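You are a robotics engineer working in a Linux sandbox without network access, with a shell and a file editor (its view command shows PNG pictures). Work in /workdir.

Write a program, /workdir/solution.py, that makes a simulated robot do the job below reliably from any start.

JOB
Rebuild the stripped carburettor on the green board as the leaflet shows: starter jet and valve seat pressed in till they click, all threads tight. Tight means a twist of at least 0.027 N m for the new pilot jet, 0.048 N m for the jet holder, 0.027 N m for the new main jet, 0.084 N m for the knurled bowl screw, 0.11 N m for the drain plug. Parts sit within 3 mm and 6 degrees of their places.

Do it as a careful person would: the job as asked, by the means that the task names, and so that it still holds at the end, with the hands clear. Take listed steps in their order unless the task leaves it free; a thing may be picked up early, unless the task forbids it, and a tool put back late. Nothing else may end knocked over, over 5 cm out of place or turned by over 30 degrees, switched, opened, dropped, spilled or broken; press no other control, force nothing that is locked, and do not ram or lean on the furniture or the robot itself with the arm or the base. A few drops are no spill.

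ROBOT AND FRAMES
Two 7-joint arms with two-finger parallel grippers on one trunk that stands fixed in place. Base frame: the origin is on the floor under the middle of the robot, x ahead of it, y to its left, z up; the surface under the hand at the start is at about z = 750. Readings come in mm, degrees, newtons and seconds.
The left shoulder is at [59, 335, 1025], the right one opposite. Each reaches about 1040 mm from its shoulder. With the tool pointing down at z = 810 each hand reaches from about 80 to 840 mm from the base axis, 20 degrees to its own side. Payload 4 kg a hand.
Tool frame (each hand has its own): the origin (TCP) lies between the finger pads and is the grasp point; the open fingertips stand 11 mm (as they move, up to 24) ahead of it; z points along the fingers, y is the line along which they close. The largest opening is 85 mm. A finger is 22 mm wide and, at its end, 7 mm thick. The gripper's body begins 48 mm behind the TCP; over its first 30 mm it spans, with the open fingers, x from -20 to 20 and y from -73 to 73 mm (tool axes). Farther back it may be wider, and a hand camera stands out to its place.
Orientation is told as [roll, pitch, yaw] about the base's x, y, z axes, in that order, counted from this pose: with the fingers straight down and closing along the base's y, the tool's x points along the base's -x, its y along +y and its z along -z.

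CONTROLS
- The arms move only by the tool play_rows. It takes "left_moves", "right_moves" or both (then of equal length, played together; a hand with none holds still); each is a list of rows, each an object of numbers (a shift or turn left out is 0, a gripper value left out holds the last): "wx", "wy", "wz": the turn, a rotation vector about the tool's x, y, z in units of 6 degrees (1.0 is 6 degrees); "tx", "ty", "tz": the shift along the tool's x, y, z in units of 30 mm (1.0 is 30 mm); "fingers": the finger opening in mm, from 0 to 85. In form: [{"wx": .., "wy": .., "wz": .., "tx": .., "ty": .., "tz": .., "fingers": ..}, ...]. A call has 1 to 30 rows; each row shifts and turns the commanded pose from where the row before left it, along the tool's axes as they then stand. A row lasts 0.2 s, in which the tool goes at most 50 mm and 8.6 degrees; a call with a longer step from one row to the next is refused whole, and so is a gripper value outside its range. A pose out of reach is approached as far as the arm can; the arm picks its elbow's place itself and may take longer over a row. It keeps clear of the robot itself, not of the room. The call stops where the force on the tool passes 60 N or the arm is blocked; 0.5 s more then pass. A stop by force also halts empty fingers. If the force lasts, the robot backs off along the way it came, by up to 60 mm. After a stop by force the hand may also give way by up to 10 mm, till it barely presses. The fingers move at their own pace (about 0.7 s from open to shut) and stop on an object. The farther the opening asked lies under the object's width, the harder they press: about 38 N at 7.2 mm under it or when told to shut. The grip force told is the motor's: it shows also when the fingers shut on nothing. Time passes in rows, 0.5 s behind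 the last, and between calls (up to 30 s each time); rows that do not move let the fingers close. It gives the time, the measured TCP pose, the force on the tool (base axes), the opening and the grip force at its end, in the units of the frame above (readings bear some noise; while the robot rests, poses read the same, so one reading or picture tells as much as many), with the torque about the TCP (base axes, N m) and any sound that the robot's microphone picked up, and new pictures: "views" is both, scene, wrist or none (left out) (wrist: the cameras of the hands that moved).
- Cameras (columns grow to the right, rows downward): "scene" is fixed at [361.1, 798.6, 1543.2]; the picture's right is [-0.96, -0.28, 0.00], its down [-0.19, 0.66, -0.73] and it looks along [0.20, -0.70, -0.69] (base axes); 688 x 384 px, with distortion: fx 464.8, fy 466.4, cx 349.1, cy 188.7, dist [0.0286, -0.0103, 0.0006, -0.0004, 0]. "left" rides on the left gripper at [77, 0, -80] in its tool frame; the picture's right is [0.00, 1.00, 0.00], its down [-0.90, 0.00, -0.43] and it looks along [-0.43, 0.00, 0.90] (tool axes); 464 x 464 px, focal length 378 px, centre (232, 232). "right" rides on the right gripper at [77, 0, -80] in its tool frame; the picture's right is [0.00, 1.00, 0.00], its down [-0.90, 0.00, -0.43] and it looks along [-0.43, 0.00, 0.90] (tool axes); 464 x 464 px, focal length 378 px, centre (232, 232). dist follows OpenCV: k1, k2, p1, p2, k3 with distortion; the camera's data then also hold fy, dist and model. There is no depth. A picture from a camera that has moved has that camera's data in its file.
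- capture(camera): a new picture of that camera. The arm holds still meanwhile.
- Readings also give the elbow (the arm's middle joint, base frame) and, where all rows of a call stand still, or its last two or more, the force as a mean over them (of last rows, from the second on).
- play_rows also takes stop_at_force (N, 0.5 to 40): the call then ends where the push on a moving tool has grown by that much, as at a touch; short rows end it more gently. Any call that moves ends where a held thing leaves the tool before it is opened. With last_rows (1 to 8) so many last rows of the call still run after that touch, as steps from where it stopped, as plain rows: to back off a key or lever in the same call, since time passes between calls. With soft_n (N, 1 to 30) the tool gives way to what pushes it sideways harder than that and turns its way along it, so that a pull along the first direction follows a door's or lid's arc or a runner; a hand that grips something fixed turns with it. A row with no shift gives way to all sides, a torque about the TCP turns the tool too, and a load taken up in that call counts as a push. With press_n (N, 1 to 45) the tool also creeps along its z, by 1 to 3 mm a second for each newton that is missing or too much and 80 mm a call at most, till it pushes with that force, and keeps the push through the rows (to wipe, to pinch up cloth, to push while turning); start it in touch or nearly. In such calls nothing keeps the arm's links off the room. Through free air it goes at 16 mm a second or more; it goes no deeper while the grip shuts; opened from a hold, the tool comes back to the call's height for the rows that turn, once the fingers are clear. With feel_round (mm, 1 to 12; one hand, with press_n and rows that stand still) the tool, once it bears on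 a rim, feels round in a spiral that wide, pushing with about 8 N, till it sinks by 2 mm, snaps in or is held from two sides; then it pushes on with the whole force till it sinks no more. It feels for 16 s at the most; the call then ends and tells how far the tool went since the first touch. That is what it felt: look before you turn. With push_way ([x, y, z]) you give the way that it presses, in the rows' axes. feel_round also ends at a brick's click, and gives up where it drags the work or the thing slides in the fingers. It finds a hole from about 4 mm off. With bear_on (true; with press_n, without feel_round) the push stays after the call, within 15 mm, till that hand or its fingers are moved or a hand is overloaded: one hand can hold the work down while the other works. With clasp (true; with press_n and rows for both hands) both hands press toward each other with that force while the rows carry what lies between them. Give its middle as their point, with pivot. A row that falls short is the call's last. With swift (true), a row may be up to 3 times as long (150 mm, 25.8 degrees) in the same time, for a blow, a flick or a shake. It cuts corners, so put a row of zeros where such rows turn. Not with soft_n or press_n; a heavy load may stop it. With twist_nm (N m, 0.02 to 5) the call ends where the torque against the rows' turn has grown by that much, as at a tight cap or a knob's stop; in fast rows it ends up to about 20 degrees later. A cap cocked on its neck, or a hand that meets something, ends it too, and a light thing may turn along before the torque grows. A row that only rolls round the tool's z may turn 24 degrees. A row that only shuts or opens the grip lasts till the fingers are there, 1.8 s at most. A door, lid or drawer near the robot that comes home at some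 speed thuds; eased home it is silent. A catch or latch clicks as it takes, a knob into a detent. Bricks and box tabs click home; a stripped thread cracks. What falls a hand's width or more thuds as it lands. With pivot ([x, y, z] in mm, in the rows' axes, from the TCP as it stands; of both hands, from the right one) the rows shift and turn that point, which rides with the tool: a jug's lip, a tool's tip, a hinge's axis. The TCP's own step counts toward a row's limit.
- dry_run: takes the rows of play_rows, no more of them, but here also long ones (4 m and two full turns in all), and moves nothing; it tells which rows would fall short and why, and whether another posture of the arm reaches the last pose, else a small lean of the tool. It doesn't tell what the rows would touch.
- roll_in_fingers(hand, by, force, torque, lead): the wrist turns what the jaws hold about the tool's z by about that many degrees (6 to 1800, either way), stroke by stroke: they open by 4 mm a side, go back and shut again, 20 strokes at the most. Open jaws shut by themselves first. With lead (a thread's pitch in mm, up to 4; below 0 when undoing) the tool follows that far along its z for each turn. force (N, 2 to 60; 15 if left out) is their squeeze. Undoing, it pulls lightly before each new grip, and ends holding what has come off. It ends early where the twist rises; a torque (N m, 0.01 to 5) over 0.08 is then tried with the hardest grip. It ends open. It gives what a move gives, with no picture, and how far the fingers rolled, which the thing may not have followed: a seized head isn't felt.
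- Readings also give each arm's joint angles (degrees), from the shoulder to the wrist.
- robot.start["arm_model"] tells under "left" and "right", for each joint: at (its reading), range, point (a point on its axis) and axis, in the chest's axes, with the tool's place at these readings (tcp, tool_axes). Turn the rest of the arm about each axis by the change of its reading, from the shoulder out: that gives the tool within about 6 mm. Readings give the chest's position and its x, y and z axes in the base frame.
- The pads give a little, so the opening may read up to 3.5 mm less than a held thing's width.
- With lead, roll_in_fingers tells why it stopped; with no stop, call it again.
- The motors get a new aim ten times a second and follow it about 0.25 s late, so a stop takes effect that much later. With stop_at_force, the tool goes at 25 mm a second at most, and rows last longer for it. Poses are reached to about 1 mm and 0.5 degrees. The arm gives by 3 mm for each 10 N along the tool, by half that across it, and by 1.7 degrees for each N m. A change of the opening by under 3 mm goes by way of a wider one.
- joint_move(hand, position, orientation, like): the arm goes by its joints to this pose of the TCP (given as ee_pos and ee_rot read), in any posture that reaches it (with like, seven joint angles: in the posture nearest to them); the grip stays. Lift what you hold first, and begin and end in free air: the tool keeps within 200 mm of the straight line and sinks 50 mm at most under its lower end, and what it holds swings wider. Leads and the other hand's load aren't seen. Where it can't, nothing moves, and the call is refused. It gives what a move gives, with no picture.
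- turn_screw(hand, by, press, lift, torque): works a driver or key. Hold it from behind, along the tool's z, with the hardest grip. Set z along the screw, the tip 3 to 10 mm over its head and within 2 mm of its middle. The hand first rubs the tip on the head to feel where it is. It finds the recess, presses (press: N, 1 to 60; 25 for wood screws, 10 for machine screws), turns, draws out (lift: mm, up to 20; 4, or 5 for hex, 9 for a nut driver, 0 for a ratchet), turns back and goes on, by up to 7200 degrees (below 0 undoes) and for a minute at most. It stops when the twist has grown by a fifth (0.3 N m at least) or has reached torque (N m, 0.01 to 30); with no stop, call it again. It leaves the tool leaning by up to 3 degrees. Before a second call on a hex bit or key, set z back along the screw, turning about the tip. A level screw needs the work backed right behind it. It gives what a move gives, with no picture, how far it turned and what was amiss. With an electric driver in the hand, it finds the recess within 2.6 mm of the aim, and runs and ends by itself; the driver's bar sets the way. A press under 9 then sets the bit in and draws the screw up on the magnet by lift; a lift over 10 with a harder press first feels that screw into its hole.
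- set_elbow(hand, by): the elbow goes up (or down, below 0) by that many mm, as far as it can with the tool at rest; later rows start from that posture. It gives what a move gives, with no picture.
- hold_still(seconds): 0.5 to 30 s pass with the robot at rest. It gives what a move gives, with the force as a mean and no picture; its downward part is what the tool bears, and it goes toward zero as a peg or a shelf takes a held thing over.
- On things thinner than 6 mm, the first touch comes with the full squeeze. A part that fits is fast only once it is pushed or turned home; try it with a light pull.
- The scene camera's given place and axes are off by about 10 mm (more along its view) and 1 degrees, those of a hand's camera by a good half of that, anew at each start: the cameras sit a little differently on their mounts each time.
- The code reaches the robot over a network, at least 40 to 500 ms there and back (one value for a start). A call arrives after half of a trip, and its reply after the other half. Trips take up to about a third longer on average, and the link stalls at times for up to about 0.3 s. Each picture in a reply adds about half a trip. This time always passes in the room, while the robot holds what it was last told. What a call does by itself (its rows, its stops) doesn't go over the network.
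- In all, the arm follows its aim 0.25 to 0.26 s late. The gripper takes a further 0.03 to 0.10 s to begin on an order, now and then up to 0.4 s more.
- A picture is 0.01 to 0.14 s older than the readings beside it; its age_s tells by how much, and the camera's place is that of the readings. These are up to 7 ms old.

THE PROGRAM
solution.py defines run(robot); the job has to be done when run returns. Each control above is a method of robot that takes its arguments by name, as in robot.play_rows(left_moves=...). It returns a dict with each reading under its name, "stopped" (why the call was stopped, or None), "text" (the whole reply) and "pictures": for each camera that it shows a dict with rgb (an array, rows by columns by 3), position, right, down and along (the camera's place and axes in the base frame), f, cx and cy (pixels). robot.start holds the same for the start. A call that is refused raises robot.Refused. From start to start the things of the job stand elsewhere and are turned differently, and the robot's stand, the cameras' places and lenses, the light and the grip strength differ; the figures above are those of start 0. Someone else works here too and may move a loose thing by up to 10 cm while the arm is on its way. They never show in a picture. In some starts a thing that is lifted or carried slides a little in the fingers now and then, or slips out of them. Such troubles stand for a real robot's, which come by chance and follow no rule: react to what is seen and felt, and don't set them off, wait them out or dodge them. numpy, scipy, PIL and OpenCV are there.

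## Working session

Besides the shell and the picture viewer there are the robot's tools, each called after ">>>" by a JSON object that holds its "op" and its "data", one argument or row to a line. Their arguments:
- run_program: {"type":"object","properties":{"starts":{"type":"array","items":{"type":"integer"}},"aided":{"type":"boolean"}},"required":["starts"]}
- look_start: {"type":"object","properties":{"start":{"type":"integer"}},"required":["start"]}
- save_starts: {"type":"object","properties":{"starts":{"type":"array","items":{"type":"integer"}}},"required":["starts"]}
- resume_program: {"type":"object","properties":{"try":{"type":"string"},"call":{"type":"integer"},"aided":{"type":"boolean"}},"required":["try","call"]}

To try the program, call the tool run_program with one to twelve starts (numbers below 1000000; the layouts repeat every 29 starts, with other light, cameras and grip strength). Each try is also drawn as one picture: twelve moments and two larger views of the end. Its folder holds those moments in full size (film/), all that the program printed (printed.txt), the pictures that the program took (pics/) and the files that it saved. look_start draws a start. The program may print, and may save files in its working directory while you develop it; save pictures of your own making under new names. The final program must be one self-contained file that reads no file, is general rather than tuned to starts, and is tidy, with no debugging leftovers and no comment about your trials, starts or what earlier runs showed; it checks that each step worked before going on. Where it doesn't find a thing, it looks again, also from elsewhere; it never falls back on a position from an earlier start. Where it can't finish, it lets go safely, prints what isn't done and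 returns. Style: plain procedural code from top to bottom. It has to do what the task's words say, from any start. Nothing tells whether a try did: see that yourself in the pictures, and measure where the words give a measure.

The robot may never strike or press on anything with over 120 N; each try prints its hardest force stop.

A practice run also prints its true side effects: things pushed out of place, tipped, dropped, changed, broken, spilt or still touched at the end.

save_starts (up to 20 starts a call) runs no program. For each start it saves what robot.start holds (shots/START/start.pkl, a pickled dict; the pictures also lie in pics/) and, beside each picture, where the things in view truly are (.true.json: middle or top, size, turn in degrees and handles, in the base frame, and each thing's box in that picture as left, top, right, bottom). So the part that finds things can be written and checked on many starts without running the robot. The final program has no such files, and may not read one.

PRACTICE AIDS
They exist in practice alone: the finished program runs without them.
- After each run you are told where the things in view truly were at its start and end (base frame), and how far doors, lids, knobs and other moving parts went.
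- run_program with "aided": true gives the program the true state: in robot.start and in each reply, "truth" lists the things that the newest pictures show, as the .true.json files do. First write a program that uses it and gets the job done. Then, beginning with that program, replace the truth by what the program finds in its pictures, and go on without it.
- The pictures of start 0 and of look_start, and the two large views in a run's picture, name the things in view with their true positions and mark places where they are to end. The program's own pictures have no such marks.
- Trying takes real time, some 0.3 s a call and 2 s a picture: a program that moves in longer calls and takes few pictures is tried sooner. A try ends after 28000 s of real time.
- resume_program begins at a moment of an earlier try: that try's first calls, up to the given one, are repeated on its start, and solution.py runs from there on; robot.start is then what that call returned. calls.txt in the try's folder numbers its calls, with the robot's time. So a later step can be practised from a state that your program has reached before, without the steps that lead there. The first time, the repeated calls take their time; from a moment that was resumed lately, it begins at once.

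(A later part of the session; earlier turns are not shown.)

>>> {"op": "run_program", "data": {
  "starts": [29,58,116,145,174],
  "aided": true
}}

```text
start 29: the program ran to its end; ended at 261 s after 131 calls; force stops 0; side effects: none; picture: runs/021_start29/film.png
truly, at the start (base frame, mm): stripped carburettor body middle [508.0, -23.0, 830.0], turned 150.0 degrees; float needle middle [661.0, 151.0, 770.0], turned -109.0 degrees; twin float middle [610.0, 263.0, 769.0], turned 177.0 degrees; jet baffle middle [626.0, -50.0, 768.0], turned -175.0 degrees; bowl gasket middle [655.0, -180.0, 772.0], turned -90.0 degrees; washed float bowl middle [484.0, -199.0, 786.0], turned 60.0 degrees; copper washer middle [605.0, -262.0, 772.0], turned -90.0 degrees; intake collar middle [521.0, -285.0, 787.0], turned 180.0 degrees; new pilot jet middle [648.0, 173.0, 769.0], turned 62.0 degrees; starter jet middle [488.0, 129.0, 772.0], turned 110.0 degrees; float valve seat middle [635.0, 47.0, 769.0], turned 62.0 degrees; jet holder middle [643.0, -18.0, 771.0], turned -62.0 degrees; new main jet middle [677.0, 255.0, 768.0], turned 114.0 degrees; drain plug middle [583.0, -335.0, 771.0], turned -56.0 degrees; knurled bowl screw middle [675.0, -262.0, 793.0], turned -90.0 degrees; knurled bowl screw middle [675.0, -307.0, 793.0], turned -90.0 degrees
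truly, at the end (base frame, mm): stripped carburettor body middle [508.0, -23.0, 830.0], turned 150.0 degrees; float needle middle [661.0, 151.0, 770.0], turned -109.0 degrees; twin float middle [610.0, 263.0, 769.0], turned 177.0 degrees; jet baffle middle [626.0, -50.0, 768.0], turned -175.0 degrees; bowl gasket middle [655.0, -180.0, 772.0], turned -90.0 degrees; washed float bowl middle [511.0, -25.0, 891.0], turned 150.0 degrees; intake collar middle [521.0, -285.0, 787.0], turned 180.0 degrees; new pilot jet middle [648.0, 173.0, 769.0], turned 62.0 degrees; starter jet middle [488.0, 129.0, 772.0], turned 110.0 degrees; float valve seat middle [635.0, 47.0, 769.0], turned 62.0 degrees; jet holder middle [643.0, -18.0, 771.0], turned -62.0 degrees; new main jet middle [677.0, 255.0, 768.0], turned 114.0 degrees; drain plug middle [583.0, -335.0, 771.0], turned -56.0 degrees; knurled bowl screw middle [471.0, -2.0, 891.0], turned 94.0 degrees; green job board middle [590.0, -40.0, 780.0], turned -90.0 degrees; fuel tap middle [774.0, -64.0, 763.0], turned -96.0 degrees
truly, parts that move: fuel tap lever turns from 0 (shut) to 90 (open) degrees: 0 at the start, 0 to 0 on the way, 0 at the end

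start 58: the program ran to its end; ended at 300 s after 141 calls; force stops 0; side effects: none; picture: runs/021_start58/film.png
truly, at the start (base frame, mm): stripped carburettor body middle [508.0, -23.0, 830.0], turned 150.0 degrees; twin float middle [610.0, 263.0, 769.0], turned 177.0 degrees; jet baffle middle [626.0, -50.0, 768.0], turned -175.0 degrees; bowl gasket middle [655.0, -180.0, 772.0], turned -90.0 degrees; washed float bowl middle [484.0, -199.0, 786.0], turned 60.0 degrees; copper washer middle [605.0, -262.0, 772.0], turned -90.0 degrees; intake collar middle [521.0, -285.0, 787.0], turned 180.0 degrees; new pilot jet middle [648.0, 173.0, 769.0], turned 62.0 degrees; starter jet middle [488.0, 129.0, 772.0], turned 110.0 degrees; float valve seat middle [635.0, 47.0, 769.0], turned 62.0 degrees; jet holder middle [643.0, -18.0, 771.0], turned -62.0 degrees; new main jet middle [677.0, 255.0, 768.0], turned 114.0 degrees; drain plug middle [583.0, -335.0, 771.0], turned -56.0 degrees; knurled bowl screw middle [675.0, -262.0, 793.0], turned -90.0 degrees; knurled bowl screw middle [675.0, -307.0, 793.0], turned -90.0 degrees; green job board middle [590.0, -40.0, 780.0], turned -90.0 degrees
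truly, at the end (base frame, mm): stripped carburettor body middle [507.0, -23.0, 830.0], turned 150.0 degrees; twin float middle [610.0, 263.0, 769.0], turned 177.0 degrees; jet baffle middle [626.0, -50.0, 768.0], turned -175.0 degrees; bowl gasket middle [655.0, -180.0, 772.0], turned -90.0 degrees; washed float bowl middle [484.0, -199.0, 786.0], turned 60.0 degrees; copper washer middle [605.0, -262.0, 772.0], turned -90.0 degrees; intake collar middle [521.0, -285.0, 787.0], turned 180.0 degrees; starter jet middle [488.0, 129.0, 772.0], turned 110.0 degrees; float valve seat middle [635.0, 47.0, 769.0], turned 62.0 degrees; jet holder middle [507.0, -23.0, 884.0], turned 57.0 degrees; new main jet middle [507.0, -23.0, 894.0], turned -129.0 degrees; drain plug middle [583.0, -335.0, 771.0], turned -56.0 degrees; knurled bowl screw middle [675.0, -262.0, 793.0], turned -90.0 degrees; green job board middle [590.0, -40.0, 780.0], turned -90.0 degrees; brake shoe middle [832.0, -154.0, 762.0], turned 162.0 degrees
truly, parts that move: fuel tap lever turns from 0 (shut) to 90 (open) degrees: 0 at the start, 0 to 0 on the way, 0 at the end

start 116: the program ran to its end; ended at 246 s after 132 calls; force stops 0; side effects: none; picture: runs/021_start116/film.png
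truly, at the start (base frame, mm): stripped carburettor body middle [508.0, -23.0, 830.0], turned 150.0 degrees; twin float middle [610.0, 263.0, 769.0], turned 177.0 degrees; jet baffle middle [626.0, -50.0, 768.0], turned -175.0 degrees; bowl gasket middle [655.0, -180.0, 772.0], turned -90.0 degrees; washed float bowl middle [484.0, -199.0, 786.0], turned 60.0 degrees; copper washer middle [605.0, -262.0, 772.0], turned -90.0 degrees; intake collar middle [521.0, -285.0, 787.0], turned 180.0 degrees; new pilot jet middle [648.0, 173.0, 769.0], turned 62.0 degrees; starter jet middle [488.0, 129.0, 772.0], turned 110.0 degrees; float valve seat middle [635.0, 47.0, 769.0], turned 62.0 degrees; jet holder middle [643.0, -18.0, 771.0], turned -62.0 degrees; new main jet middle [677.0, 255.0, 768.0], turned 114.0 degrees; drain plug middle [583.0, -335.0, 771.0], turned -56.0 degrees; knurled bowl screw middle [675.0, -262.0, 793.0], turned -90.0 degrees; knurled bowl screw middle [675.0, -307.0, 793.0], turned -90.0 degrees; green job board middle [590.0, -40.0, 780.0], turned -90.0 degrees
truly, at the end (base frame, mm): stripped carburettor body middle [507.0, -23.0, 830.0], turned 150.0 degrees; twin float middle [610.0, 263.0, 769.0], turned 178.0 degrees; jet baffle middle [626.0, -50.0, 768.0], turned -175.0 degrees; bowl gasket middle [655.0, -180.0, 772.0], turned -90.0 degrees; washed float bowl middle [511.0, -25.0, 891.0], turned 150.0 degrees; copper washer middle [605.0, -262.0, 772.0], turned -90.0 degrees; intake collar middle [521.0, -285.0, 787.0], turned 180.0 degrees; new pilot jet middle [648.0, 173.0, 769.0], turned 62.0 degrees; starter jet middle [488.0, 129.0, 772.0], turned 110.0 degrees; float valve seat middle [635.0, 47.0, 769.0], turned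 62.0 degrees; jet holder middle [643.0, -18.0, 771.0], turned -62.0 degrees; new main jet middle [677.0, 255.0, 768.0], turned 114.0 degrees; drain plug middle [583.0, -335.0, 771.0], turned -56.0 degrees; knurled bowl screw middle [471.0, -2.0, 891.0], turned 86.0 degrees; knurled bowl screw middle [675.0, -307.0, 793.0], turned -90.0 degrees; green job board middle [590.0, -40.0, 780.0], turned -90.0 degrees
truly, parts that move: fuel tap lever turns from 0 (shut) to 90 (open) degrees: 0 at the start, 0 to 0 on the way, 0 at the end

start 145: the program ran to its end; ended at 198 s after 108 calls; force stops 0; side effects: none; picture: runs/021_start145/film.png
truly, at the start (base frame, mm): stripped carburettor body middle [508.0, -23.0, 830.0], turned 150.0 degrees; twin float middle [610.0, 263.0, 769.0], turned 177.0 degrees; jet baffle middle [626.0, -50.0, 768.0], turned -175.0 degrees; bowl gasket middle [655.0, -180.0, 772.0], turned -90.0 degrees; washed float bowl middle [484.0, -199.0, 786.0], turned 60.0 degrees; copper washer middle [605.0, -262.0, 772.0], turned -90.0 degrees; intake collar middle [521.0, -285.0, 787.0], turned 180.0 degrees; new pilot jet middle [648.0, 173.0, 769.0], turned 62.0 degrees; starter jet middle [488.0, 129.0, 772.0], turned 110.0 degrees; float valve seat middle [635.0, 47.0, 769.0], turned 62.0 degrees; jet holder middle [643.0, -18.0, 771.0], turned -62.0 degrees; new main jet middle [677.0, 255.0, 768.0], turned 114.0 degrees; drain plug middle [583.0, -335.0, 771.0], turned -56.0 degrees; knurled bowl screw middle [675.0, -262.0, 793.0], turned -90.0 degrees; knurled bowl screw middle [675.0, -307.0, 793.0], turned -90.0 degrees; green job board middle [590.0, -40.0, 780.0], turned -90.0 degrees
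truly, at the end (base frame, mm): stripped carburettor body middle [507.0, -23.0, 830.0], turned 150.0 degrees; twin float middle [610.0, 263.0, 769.0], turned 177.0 degrees; jet baffle middle [626.0, -50.0, 768.0], turned -175.0 degrees; bowl gasket middle [655.0, -180.0, 772.0], turned -90.0 degrees; washed float bowl middle [511.0, -25.0, 891.0], turned 149.0 degrees; new pilot jet middle [648.0, 173.0, 769.0], turned 62.0 degrees; starter jet middle [488.0, 129.0, 772.0], turned 110.0 degrees; float valve seat middle [635.0, 47.0, 769.0], turned 62.0 degrees; jet holder middle [643.0, -18.0, 771.0], turned -62.0 degrees; new main jet middle [677.0, 255.0, 768.0], turned 114.0 degrees; drain plug middle [511.0, -25.0, 917.0], turned 114.0 degrees; knurled bowl screw middle [675.0, -262.0, 793.0], turned -90.0 degrees; knurled bowl screw middle [675.0, -307.0, 793.0], turned -90.0 degrees; green job board middle [590.0, -40.0, 780.0], turned -90.0 degrees; fuel tap lever middle [750.0, -97.0, 759.0], turned to 0.0 degrees (shut 0.0, open 90.0); fuel tap middle [774.0, -63.0, 763.0], turned -96.0 degrees
truly, parts that move: fuel tap lever turns from 0 (shut) to 90 (open) degrees: 0 at the start, 0 to 0 on the way, 0 at the end

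start 174: the program ran to its end; ended at 72 s after 42 calls; force stops 0; side effects: none; picture: runs/021_start174/film.png
truly, at the start (base frame, mm): stripped carburettor body middle [508.0, -23.0, 830.0], turned 150.0 degrees; float needle middle [661.0, 151.0, 770.0], turned -109.0 degrees; twin float middle [610.0, 263.0, 769.0], turned 177.0 degrees; jet baffle middle [626.0, -50.0, 768.0], turned -175.0 degrees; bowl gasket middle [655.0, -180.0, 772.0], turned -90.0 degrees; washed float bowl middle [484.0, -199.0, 786.0], turned 60.0 degrees; copper washer middle [605.0, -262.0, 772.0], turned -90.0 degrees; intake collar middle [521.0, -285.0, 787.0], turned 180.0 degrees; new pilot jet middle [648.0, 173.0, 769.0], turned 62.0 degrees; starter jet middle [488.0, 129.0, 772.0], turned 110.0 degrees; float valve seat middle [635.0, 47.0, 769.0], turned 62.0 degrees; jet holder middle [643.0, -18.0, 771.0], turned -62.0 degrees; new main jet middle [677.0, 255.0, 768.0], turned 114.0 degrees; drain plug middle [583.0, -335.0, 771.0], turned -56.0 degrees; knurled bowl screw middle [675.0, -262.0, 793.0], turned -90.0 degrees; knurled bowl screw middle [675.0, -307.0, 793.0], turned -90.0 degrees
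truly, at the end (base frame, mm): stripped carburettor body middle [509.0, -24.0, 830.0], turned 150.0 degrees; float needle middle [661.0, 151.0, 770.0], turned -109.0 degrees; twin float middle [610.0, 263.0, 769.0], turned 178.0 degrees; jet baffle middle [626.0, -50.0, 768.0], turned -175.0 degrees; bowl gasket middle [655.0, -180.0, 772.0], turned -90.0 degrees; washed float bowl middle [484.0, -199.0, 786.0], turned 60.0 degrees; copper washer middle [605.0, -262.0, 772.0], turned -90.0 degrees; intake collar middle [458.0, 5.0, 838.0], turned 58.0 degrees; new pilot jet middle [648.0, 173.0, 769.0], turned 62.0 degrees; starter jet middle [488.0, 129.0, 772.0], turned 110.0 degrees; float valve seat middle [635.0, 47.0, 769.0], turned 62.0 degrees; jet holder middle [643.0, -18.0, 771.0], turned -62.0 degrees; new main jet middle [677.0, 255.0, 768.0], turned 114.0 degrees; drain plug middle [583.0, -335.0, 771.0], turned -56.0 degrees; knurled bowl screw middle [675.0, -262.0, 793.0], turned -90.0 degrees; knurled bowl screw middle [675.0, -307.0, 793.0], turned -90.0 degrees
```

```bash
cd /workdir && sed -i 's/cut -c1-170/cut -c1-600/' lg; n=$(ls runs | tail -1 | cut -c1-3); for s in 29 58 116 145 174; do echo "== $s"; ./lg ${n}_start$s | grep -vE "^Mon|^body|^up |^shut|^mount|^held|^float bowl|^over|^at "; done
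```

```text
== 29
touch tip [  0.84  -0.09 125.59] T0.4 Y0.0 w 58.2 g 21.4 F [-0.9  0.3  0.7] t 47.7 | stop: FORCE
      foot [ 0.16 -0.15  2.89]
measure float bowl [0.54 0.57 2.47] Y-0 0.58 body [0.47 0.08 0.28] 0.2
bowl screw [ 675.4  -262.07  763.85] Y0.3 T0.0 0.36
      foot [46.81  0.36 44.39]
touch tip [ 45.16   1.   186.  ] T0.4 Y-136.0 w 12.8 g 22.1 F [ 0.   0.5 -0.7] t 90.8 
      foot [46.32  0.2  31.89]
fast 0.07 total 2239 300 w12.9 z48.4 Mz-0.01 F[-1. -3.  1.]; 300 w12.5 z44.9 Mz0.04 F[-1. -1.  0.]; 300 w12.2 z42.1 Mz-0.03 F[-1.  2. -0.]; 300 w12.3 z43.1 Mz-0.01 F[-0. -0. -1.]; 300 w12.3 z41.8 Mz-0.02 F[ 1. -1. -3.]; 301 w12.8 z42.4 Mz0.00 F[ 0. -1. -1.]; 300 w12.4 z42.4 Mz0.00 F[-2.  1.  0.]; 137 w12.7 z42.1 Mz-0.06 F[ 2. -1.  1.] STOP
   scan 0.08 turned 9.1 w 12.3 Mz -0.06 -0.020 True
   scan 0.1 turned 6.9 w 12.6 Mz 0.05 -0.007 True
   scan 0.12 turned 6.1 w 12.7 Mz -0.06 -0.010 True
   scan 0.14 turned 35.7 w 12.8 Mz 0.04 0.043 False
   scan 0.18 turned 35.8 w 12.8 Mz 0.08 0.023 False
   scan 0.25 turned 35.9 w 12.9 Mz 0.07 0.060 False
measure bowl screw [46.47  0.09 -4.9 ] Y-0 0.43 body [-0.28 -0.25  0.08] 0.16
rolled tip [45.71  0.52 42.84] T0.4 Y-225.9 w 19.5 g 0.1 F [ 0.07  0.09 -0.18] t 254.8 | stop: the twist at the wrist rose to the torque asked for
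     {'fingers rolled': 2.0, 'strokes': 2}
    TEXT ['fingers rolled: 2.0', 'strokes: 2', 'stopped: the twist at the wrist rose to the torque asked for']
measure bowl screw [46.37 -0.11 -5.32] Y-1 0.43 body [-0.11  0.54  0.68] 0.17
roll_in_fingers n=1 real=17 sim=11; capture n=18 real=22 sim=0; play_rows n=112 real=384 sim=250; 
== 58
jet holder [642.92 -18.48 761.57] -62.76607427804668 0.7779201911971301
      foot [ 4.8  -0.66 18.38]
touch tip [  5.72  -0.76 128.42] T0.3 Y-213.5 w 9.9 g 34.3 F [-1.   1.   0.2] t 46.8 | stop: FORCE
      foot [ 4.66 -0.17 12.98]
fast 0.07 total 2159 300 w9.9 z24.7 Mz-0.01 F[-2. -2. -3.]; 301 w10.0 z22.3 Mz-0.01 F[-3. -2. -0.]; 301 w9.7 z20.6 Mz-0.01 F[-0.  0.  0.]; 300 w10.0 z21.1 Mz-0.03 F[ 1.  2. -1.]; 301 w10.1 z20.2 Mz-0.03 F[1. 2. 0.]; 300 w10.0 z20.4 Mz-0.08 F[ 0. -0. -0.]; 300 w10.0 z20.0 Mz0.01 F[ 1. -0.  0.]; 56 w10.1 z21.4 Mz-0.07 F[ 0. -1.  0.] STOP
measure jet holder [ 4.97 -0.07  8.25] Y-7 0.64 body [-0.2  -0.21 -0.28] 0.71
main jet [677.04 254.73 761.8 ] -245.75063702332173 0.7869641526126389
      foot [ 4.84  0.42 31.03]
touch tip [  5.36  -0.34 136.73] T0.5 Y-213.9 w 8.2 g 34.3 F [ 0.   0.3 -0.3] t 165.7 | stop: FORCE
      foot [ 5.17  0.39 27.33]
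fast 0.07 total 2169 300 w8.2 z32.7 Mz-0.03 F[-3. -2. -2.]; 301 w7.9 z30.1 Mz0.02 F[-3.  1. -0.]; 301 w8.1 z28.3 Mz0.02 F[ 2. -2.  1.]; 300 w8.1 z28.0 Mz0.00 F[ 0.  3. -0.]; 300 w8.0 z27.7 Mz0.03 F[ 0.  1. -2.]; 300 w7.8 z28.9 Mz-0.01 F[ 2. -1.  0.]; 300 w8.3 z28.3 Mz0.00 F[ 2. -3.  0.]; 67 w7.9 z28.6 Mz-0.03 F[ 0. -0. -0.] STOP
   scan 0.05 turned 1.7 w 7.6 Mz 0.03 0.043 True
   scan 0.08 turned 0.6 w 8.2 Mz -0.01 0.050 True
   scan 0.11 turned 1.3 w 8.6 Mz 0.04 0.093 True
   scan 0.14 turned 1.0 w 8.3 Mz 0.08 0.113 True
   scan 0.18 turned 1.2 w 8.2 Mz 0.08 0.103 True
   scan 0.25 turned 35.5 w 8.8 Mz 0.00 -0.033 False
   scan 0.4 turned 35.8 w 8.8 Mz 0.12 0.100 False
measure main jet [ 4.96 -0.08 22.86] Y18 0.77 body [-0.1   0.3  -0.03] 0.68
capture n=16 real=16 sim=0; play_rows n=125 real=514 sim=299; 
== 116
touch tip [ -0.64   0.09 125.55] T0.5 Y-0.3 w 58.0 g 39.2 F [-2.2  2.1  1.4] t 44.3 | stop: FORCE
      foot [-0.03  0.02  2.58]
measure float bowl [-0.29  0.18  2.2 ] Y-0 0.7 body [0.66 0.58 0.04] 0.28
bowl screw [ 674.95 -262.13  763.61] Y-0.5 T0.0 0.42
      foot [45.51 -0.12 43.81]
touch tip [ 46.81   0.21 184.62] T0.7 Y-136.1 w 12.7 g 40.2 F [-0.3 -0.7 -0.3] t 86.1 
      foot [46.49  0.2  30.5 ]
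fast 0.07 total 2233 301 w12.9 z48.4 Mz0.03 F[0. 3. 1.]; 300 w12.8 z45.8 Mz0.01 F[-2. -4.  0.]; 301 w12.8 z44.9 Mz-0.02 F[-3. -5.  1.]; 301 w12.7 z41.8 Mz0.01 F[2. 2. 1.]; 300 w12.4 z42.7 Mz-0.02 F[-2. -1. -0.]; 300 w12.0 z42.2 Mz0.00 F[2. 0. 2.]; 301 w12.8 z44.2 Mz0.05 F[-2. -2. -0.]; 130 w12.8 z42.2 Mz-0.04 F[-1. -1. -0.] STOP
   scan 0.08 turned 1.4 w 12.8 Mz -0.06 -0.023 True
   scan 0.1 turned 4.0 w 12.7 Mz -0.02 -0.033 True
   scan 0.12 turned 11.5 w 12.8 Mz -0.04 -0.010 True
   scan 0.14 turned 5.6 w 12.2 Mz -0.05 -0.017 True
   scan 0.18 turned 9.1 w 12.4 Mz -0.01 -0.003 True
   scan 0.25 turned 35.9 w 12.9 Mz 0.02 -0.007 False
measure bowl screw [46.68  0.27 -5.22] Y-4 0.56 body [ 0.1  -0.27  0.15] 0.26
rolled tip [45.78 -0.05 43.3 ] T0.5 Y-230.0 w 19.1 g 0.1 F [ 0.   -0.13  0.  ] t 240.1 | stop: the twist at the wrist rose to the torque asked for
     {'fingers rolled': 2.0, 'strokes': 2}
    TEXT ['fingers rolled: 2.0', 'strokes: 2', 'stopped: the twist at the wrist rose to the torque asked for']
measure bowl screw [46.48  0.43 -4.94] Y-1 0.54 body [0.26 0.24 0.04] 0.26
roll_in_fingers n=1 real=15 sim=11; capture n=18 real=19 sim=0; play_rows n=113 real=357 sim=235; 
== 145
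touch tip [ -0.77   0.49 125.89] T0.2 Y-0.1 w 58.0 g 26.8 F [-1.   3.1 -0.1] t 47.5 | stop: FORCE
      foot [-0.36  0.41  2.57]
measure float bowl [-0.42  0.35  1.89] Y0 0.6 body [-0.25  0.2   0.81] 0.25
drain plug [ 582.65 -335.01  762.13] Y-56.6 T0.0 0.73
      foot [-1.28  0.36 50.48]
touch tip [ -0.71   1.13 160.44] T0.4 Y-140.6 w 14.2 g 26.9 F [ 0.1  0.3 -0.6] t 84.2 | stop: FORCE
      foot [-0.49  1.29 46.48]
fast 0.08 total 1802 300 w14.2 z56.7 Mz0.03 F[-0. -0. -1.]; 301 w14.2 z53.7 Mz0.03 F[-4.  0.  3.]; 300 w15.9 z51.5 Mz-0.03 F[ 2. -1.  0.]; 300 w16.5 z50.6 Mz0.01 F[-1.  1.  1.]; 301 w13.9 z52.4 Mz0.00 F[ 0. -3.  1.]; 300 w13.9 z51.2 Mz0.03 F[ 0. -2. -0.] STOP
   scan 0.1 turned 3.7 w 13.9 Mz -0.03 -0.043 True
   scan 0.12 turned 3.8 w 14.1 Mz -0.02 -0.073 True
   scan 0.15 turned 5.4 w 14.1 Mz -0.01 0.007 True
   scan 0.18 turned 4.7 w 14.3 Mz 0.03 0.033 True
   scan 0.25 turned 1.3 w 14.1 Mz 0.09 0.080 True
   scan 0.4 turned 35.9 w 16.0 Mz 0.02 0.020 False
measure drain plug [-0.01  0.12 42.81] Y3 0.5 body [ 0.92  0.24 -0.43] 0.25
capture n=15 real=20 sim=0; play_rows n=93 real=287 sim=198; 
== 174
intake collar [ 520.75 -285.5   786.64] Y-96.2 T90.1 0.67
stretch 594.7676920212735 302.197461255034
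before tip [81.61  0.32 70.38] T24.9 Y-179.8 w 49.8 g 35.2 F [ 0.4 -0.6 -0.6] t 51.3 
      foot [ 78.62   0.16 -26.84]
0 [76.12  0.23 76.65] [ 0.1   0.08 -0.21] None
1 [72.88 -0.15 75.85] [ 0.23 -0.14  0.02] None
2 [70.34 -0.35 76.25] [0.01 0.63 0.63] None
3 [66.61 -0.29 76.35] [1.52 1.08 0.98] None
4 [66.17 -0.33 76.55] [4.94 1.69 0.9 ] None
5 [65.86 -0.36 76.45] [9.07 2.66 0.6 ] None
6 [65.33 -0.21 76.96] [12.21  3.5   1.14] None
7 [63.56  0.28 78.36] [14.43  5.17  3.48] None
collar [62.59 -0.17 75.86] [ 1.   -0.01 -0.05] 0.5806992985436513 [-1.87  1.01 -0.05]
capture n=11 real=15 sim=0; play_rows n=31 real=89 sim=72; 
```

```bash
cd /workdir && ls -la . src tools && cat mk lg && wc -l src/* tools/* && cat src/10_base.py
```

```text
.:
total 84
drwxr-xr-x  9 agent agent  4096 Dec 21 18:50 .
drwxr-xr-x 22 root  root   4096 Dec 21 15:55 ..
-rwxr-xr-x  1 agent agent   395 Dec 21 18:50 lg
-rwxr-xr-x  1 agent agent   124 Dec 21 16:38 mk
drwxr-xr-x  2 agent agent  4096 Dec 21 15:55 pics
drwxr-xr-x 32 agent agent  4096 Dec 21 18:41 runs
drwxr-xr-x 37 agent agent  4096 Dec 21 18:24 shots
-rw-r--r--  1 agent agent 39955 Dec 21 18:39 solution.py
drwxr-xr-x  2 agent agent  4096 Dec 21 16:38 src
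drwxr-xr-x  3 agent agent  4096 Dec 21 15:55 start0
drwxr-xr-x  2 agent agent  4096 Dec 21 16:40 tools
drwxr-xr-x  2 agent agent  4096 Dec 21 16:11 v

src:
total 56
drwxr-xr-x 2 agent agent  4096 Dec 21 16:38 .
drwxr-xr-x 9 agent agent  4096 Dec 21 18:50 ..
-rw-r--r-- 1 agent agent  6778 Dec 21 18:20 10_base.py
-rw-r--r-- 1 agent agent  6320 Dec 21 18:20 20_shapes.py
-rw-r--r-- 1 agent agent  2946 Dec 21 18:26 25_models.py
-rw-r--r-- 1 agent agent  8114 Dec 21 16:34 30_vision.py
-rw-r--r-- 1 agent agent  1706 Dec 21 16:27 dev_survey.py
-rw-r--r-- 1 agent agent 12033 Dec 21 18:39 dev_util.py
-rw-r--r-- 1 agent agent  3764 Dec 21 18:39 dev_x.py

tools:
total 36
drwxr-xr-x 2 agent agent 4096 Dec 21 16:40 .
drwxr-xr-x 9 agent agent 4096 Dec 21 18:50 ..
-rw-r--r-- 1 agent agent 2011 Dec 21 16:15 cal0.py
-rw-r--r-- 1 agent agent 3605 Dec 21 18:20 dev.py
-rw-r--r-- 1 agent agent  678 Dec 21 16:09 geo.py
-rw-r--r-- 1 agent agent 1380 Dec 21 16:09 lib0.py
-rw-r--r-- 1 agent agent  745 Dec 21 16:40 show.py
-rw-r--r-- 1 agent agent  766 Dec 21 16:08 truth.py
-rw-r--r-- 1 agent agent 3903 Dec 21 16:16 vw.py
#!/bin/sh
cd /workdir && cat src/[0-9]*.py src/dev_util.py src/${1:-dev_x}.py > solution.py && python3 -c "import solution"
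#!/bin/sh
d=$(ls -d /workdir/runs/* | tail -1); [ -n "$1" ] && d=$(ls -d /workdir/runs/$1*)
sed 's/ M \[[^]]*\]//; s/the force on the tool changed by as much as was asked/FORCE/' $d/log.txt | sed "s,| stop: None,,; s, tilt , T,; s, yaw , Y," | cut -c1-600
awk '{n[$1]++; r[$1]+=$2; s[$1]+=$3} END{for(k in n) printf "%s n=%d real=%.0f sim=%.0f; ",k,n[k],r[k],s[k]; print ""}' $d/times.txt; date
  209 src/10_base.py
  135 src/20_shapes.py
   53 src/25_models.py
  159 src/30_vision.py
   38 src/dev_survey.py
  212 src/dev_util.py
   72 src/dev_x.py
   41 tools/cal0.py
   63 tools/dev.py
   13 tools/geo.py
   32 tools/lib0.py
   17 tools/show.py
   18 tools/truth.py
   69 tools/vw.py
 1131 total
"""Rebuild the stripped carburettor as its leaflet shows. Lengths are in mm, angles in degrees."""
from itertools import product

import cv2
import numpy as np
from scipy import ndimage
from scipy.spatial import ConvexHull
from scipy.spatial.transform import Rotation

HANDS = ("left", "right")
SIDE = {"left": 1.0, "right": -1.0}
X, Y, Z = np.eye(3)
TOOL_DOWN = np.diag([-1.0, 1.0, -1.0])
CAMERA_PLACE = np.array([77.0, 0.0, -80.0])
CAMERA_AXES = np.array([[0, 1, 0], [-0.9026, 0, -0.4305], [-0.4305, 0, 0.9026]]).T
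WRIST_TO_TCP = 309.5
ARM_REACH = 724.0
BENCH_Z = 750.0
BOARD_Z = 762.0
TRAVEL_Z = 965.0

state = {}


class Trouble(Exception):
    """A step did not work."""


# ---------------------------------------------------------------- geometry

def unit(v):
    return np.asarray(v, float) / np.linalg.norm(v)


def turn(vector):
    """The rotation matrix for a rotation vector in degrees."""
    return Rotation.from_rotvec(np.asarray(vector, float), degrees=True).as_matrix()


def turn_of(matrix):
    return Rotation.from_matrix(matrix).as_rotvec(degrees=True)


def align(a, b):
    """The least rotation that takes direction a to direction b."""
    axis = np.cross(a, b)
    size = np.linalg.norm(axis)
    if size < 1e-9:
        return np.eye(3) if np.dot(a, b) > 0 else turn(180 * unit(np.cross(a, [0.6, 0.8, 0.1])))
    return turn(axis / size * np.degrees(np.arctan2(size, np.dot(a, b))))


def angle_between(a, b):
    return float(np.degrees(np.arccos(np.clip(np.dot(unit(a), unit(b)), -1, 1))))


def heading(v):
    return float(np.degrees(np.arctan2(v[1], v[0])))


def wrap(angle, period=360.0):
    return (angle + period / 2) % period - period / 2


def frame(position=(0, 0, 0), rotation=np.eye(3)):
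    pose = np.eye(4)
    pose[:3, :3], pose[:3, 3] = rotation, position
    return pose


def shifted(pose, shift):
    return frame(pose[:3, 3] + shift, pose[:3, :3])


def apply(pose, points):
    return np.asarray(points, float) @ pose[:3, :3].T + pose[:3, 3]


def inverse(pose):
    return frame(-pose[:3, :3].T @ pose[:3, 3], pose[:3, :3].T)


def pointing_down(yaw, lean=0.0):
    """Tool axes at this yaw, leaning about the closing axis (above 0 lifts the camera)."""
    return turn(yaw * Z) @ turn(lean * Y) @ TOOL_DOWN


def yaw_of(pose):
    return heading(pose[:3, 1]) - 90


def fingertip(opening):
    """How far the fingertips stand ahead of the TCP."""
    return float(np.sqrt(57.15 ** 2 - (opening / 2 - 5.5) ** 2) - 32.7)


# ---------------------------------------------------------------- arms

def call(name, **arguments):
    reply = getattr(state["robot"], name)(**arguments)
    if "left_ee_pos" in reply:
        state["now"] = reply
    return reply


def tool(hand):
    now = state["now"]
    axes = Rotation.from_euler("xyz", now[hand + "_ee_rot"], degrees=True).as_matrix() @ TOOL_DOWN
    return frame(now[hand + "_ee_pos"], axes)


def opening(hand):
    return state["now"][hand + "_gripper_width"]


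def force(hand):
    return np.array(state["now"].get(hand + "_mean force", state["now"][hand + "_contact_force"]))


def from_shoulder(hand, pose):
    return apply(pose, -WRIST_TO_TCP * Z) - state["shoulder"][hand]


def stretch(hand, pose):
    return float(np.linalg.norm(from_shoulder(hand, pose)))


def wrist_turn(hand, pose):
    """The tool's yaw within the wrist's range, 0 to 360: at both ends the camera faces the shoulder."""
    return (yaw_of(pose) - heading(from_shoulder(hand, pose))) % 360


def present_wrist_turn(hand):
    by_joint = 180 - SIDE[hand] * state["now"][hand + "_joint angles"][6]
    return by_joint + wrap(wrist_turn(hand, tool(hand)) - by_joint)


def reachable(hand, pose, spare=0.0):
    return stretch(hand, pose) <= ARM_REACH - spare and abs(wrist_turn(hand, pose) - 180) <= 168


def within_reach(hand, pose):
    """The pose, drawn level toward the shoulder as far as the arm needs."""
    arm = from_shoulder(hand, pose)
    excess = np.hypot(*arm[:2]) - np.sqrt(max(ARM_REACH ** 2 - arm[2] ** 2, 0))
    return shifted(pose, -max(excess, 0) * unit(arm * [1, 1, 0]))


def row(shift=(0, 0, 0), rotation=(0, 0, 0), fingers=None):
    values = np.r_[np.asarray(shift) / 30, np.asarray(rotation) / 6]
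    result = dict(zip(("tx", "ty", "tz", "wx", "wy", "wz"), map(float, values)))
    if fingers is not None:
        result["fingers"] = float(np.clip(fingers, 0, 85))
    return result


def rows_between(start, end, spin, step):
    """Rows along a straight line; the tool turns by spin about the vertical and leans as needed."""
    lean = turn_of(start[:3, :3].T @ turn(-spin * Z) @ end[:3, :3])
    way = end[:3, 3] - start[:3, 3]
    count = int(max(np.linalg.norm(way) / step, (abs(spin) + np.linalg.norm(lean)) / 8.2)) + 1
    poses = [frame(start[:3, 3] + s * way, turn(s * spin * Z) @ start[:3, :3] @ turn(s * lean))
             for s in np.linspace(0, 1, count + 1)]
    steps = [inverse(a) @ b for a, b in zip(poses, poses[1:])]
    return [row(s[:3, 3], turn_of(s[:3, :3])) for s in steps]


def play(hand, rows, **options):
    for first in range(0, len(rows), 30):
        reply = call("play_rows", **{hand + "_moves": rows[first:first + 30]}, **options)
        if reply["stopped"]:
            break
    return reply


def move(hand, *poses, step=45.0, fingers=None, **options):
    """Go through the poses in straight lines, turning the way that the wrist's range allows."""
    start, wrist = tool(hand), present_wrist_turn(hand)
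    rows = []
    for end in poses:
        spin = wrap(yaw_of(end) - yaw_of(start))
        reached = wrist + spin - wrap(heading(from_shoulder(hand, end)) - heading(from_shoulder(hand, start)))
        unwind = 0.0 if abs(spin) < 5 else wrist_turn(hand, end) - reached
        rows += rows_between(start, end, spin + unwind, step)
        start, wrist = end, reached + unwind
    if fingers is not None:
        rows[0]["fingers"] = float(np.clip(fingers, 0, 85))
    return play(hand, rows, **options)


def park(hand):
    place = np.array([370.0, 440.0 * SIDE[hand], 1010.0])
    travel(hand, frame(place, pointing_down(heading(place - state["shoulder"][hand]) + 90 * SIDE[hand])))


def travel(hand, goal, height=TRAVEL_Z, **options):
    """Go to the goal by way of a safe height."""
    start = tool(hand)
    way = [within_reach(hand, shifted(pose, (height - pose[2, 3]) * Z))
           for pose in (start, goal) if pose[2, 3] < height - 3]
    return move(hand, *way, goal, **options)


def begin(robot):
    start = robot.start
    chest = np.array(start["chest position"])
    state.update(robot=robot, now=start, offsets={hand: [] for hand in HANDS},
                 shoulder={hand: chest + [59.0, 335.0 * SIDE[hand], 0.0] for hand in HANDS},
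                 mount={hand: np.zeros(6) for hand in HANDS})
```

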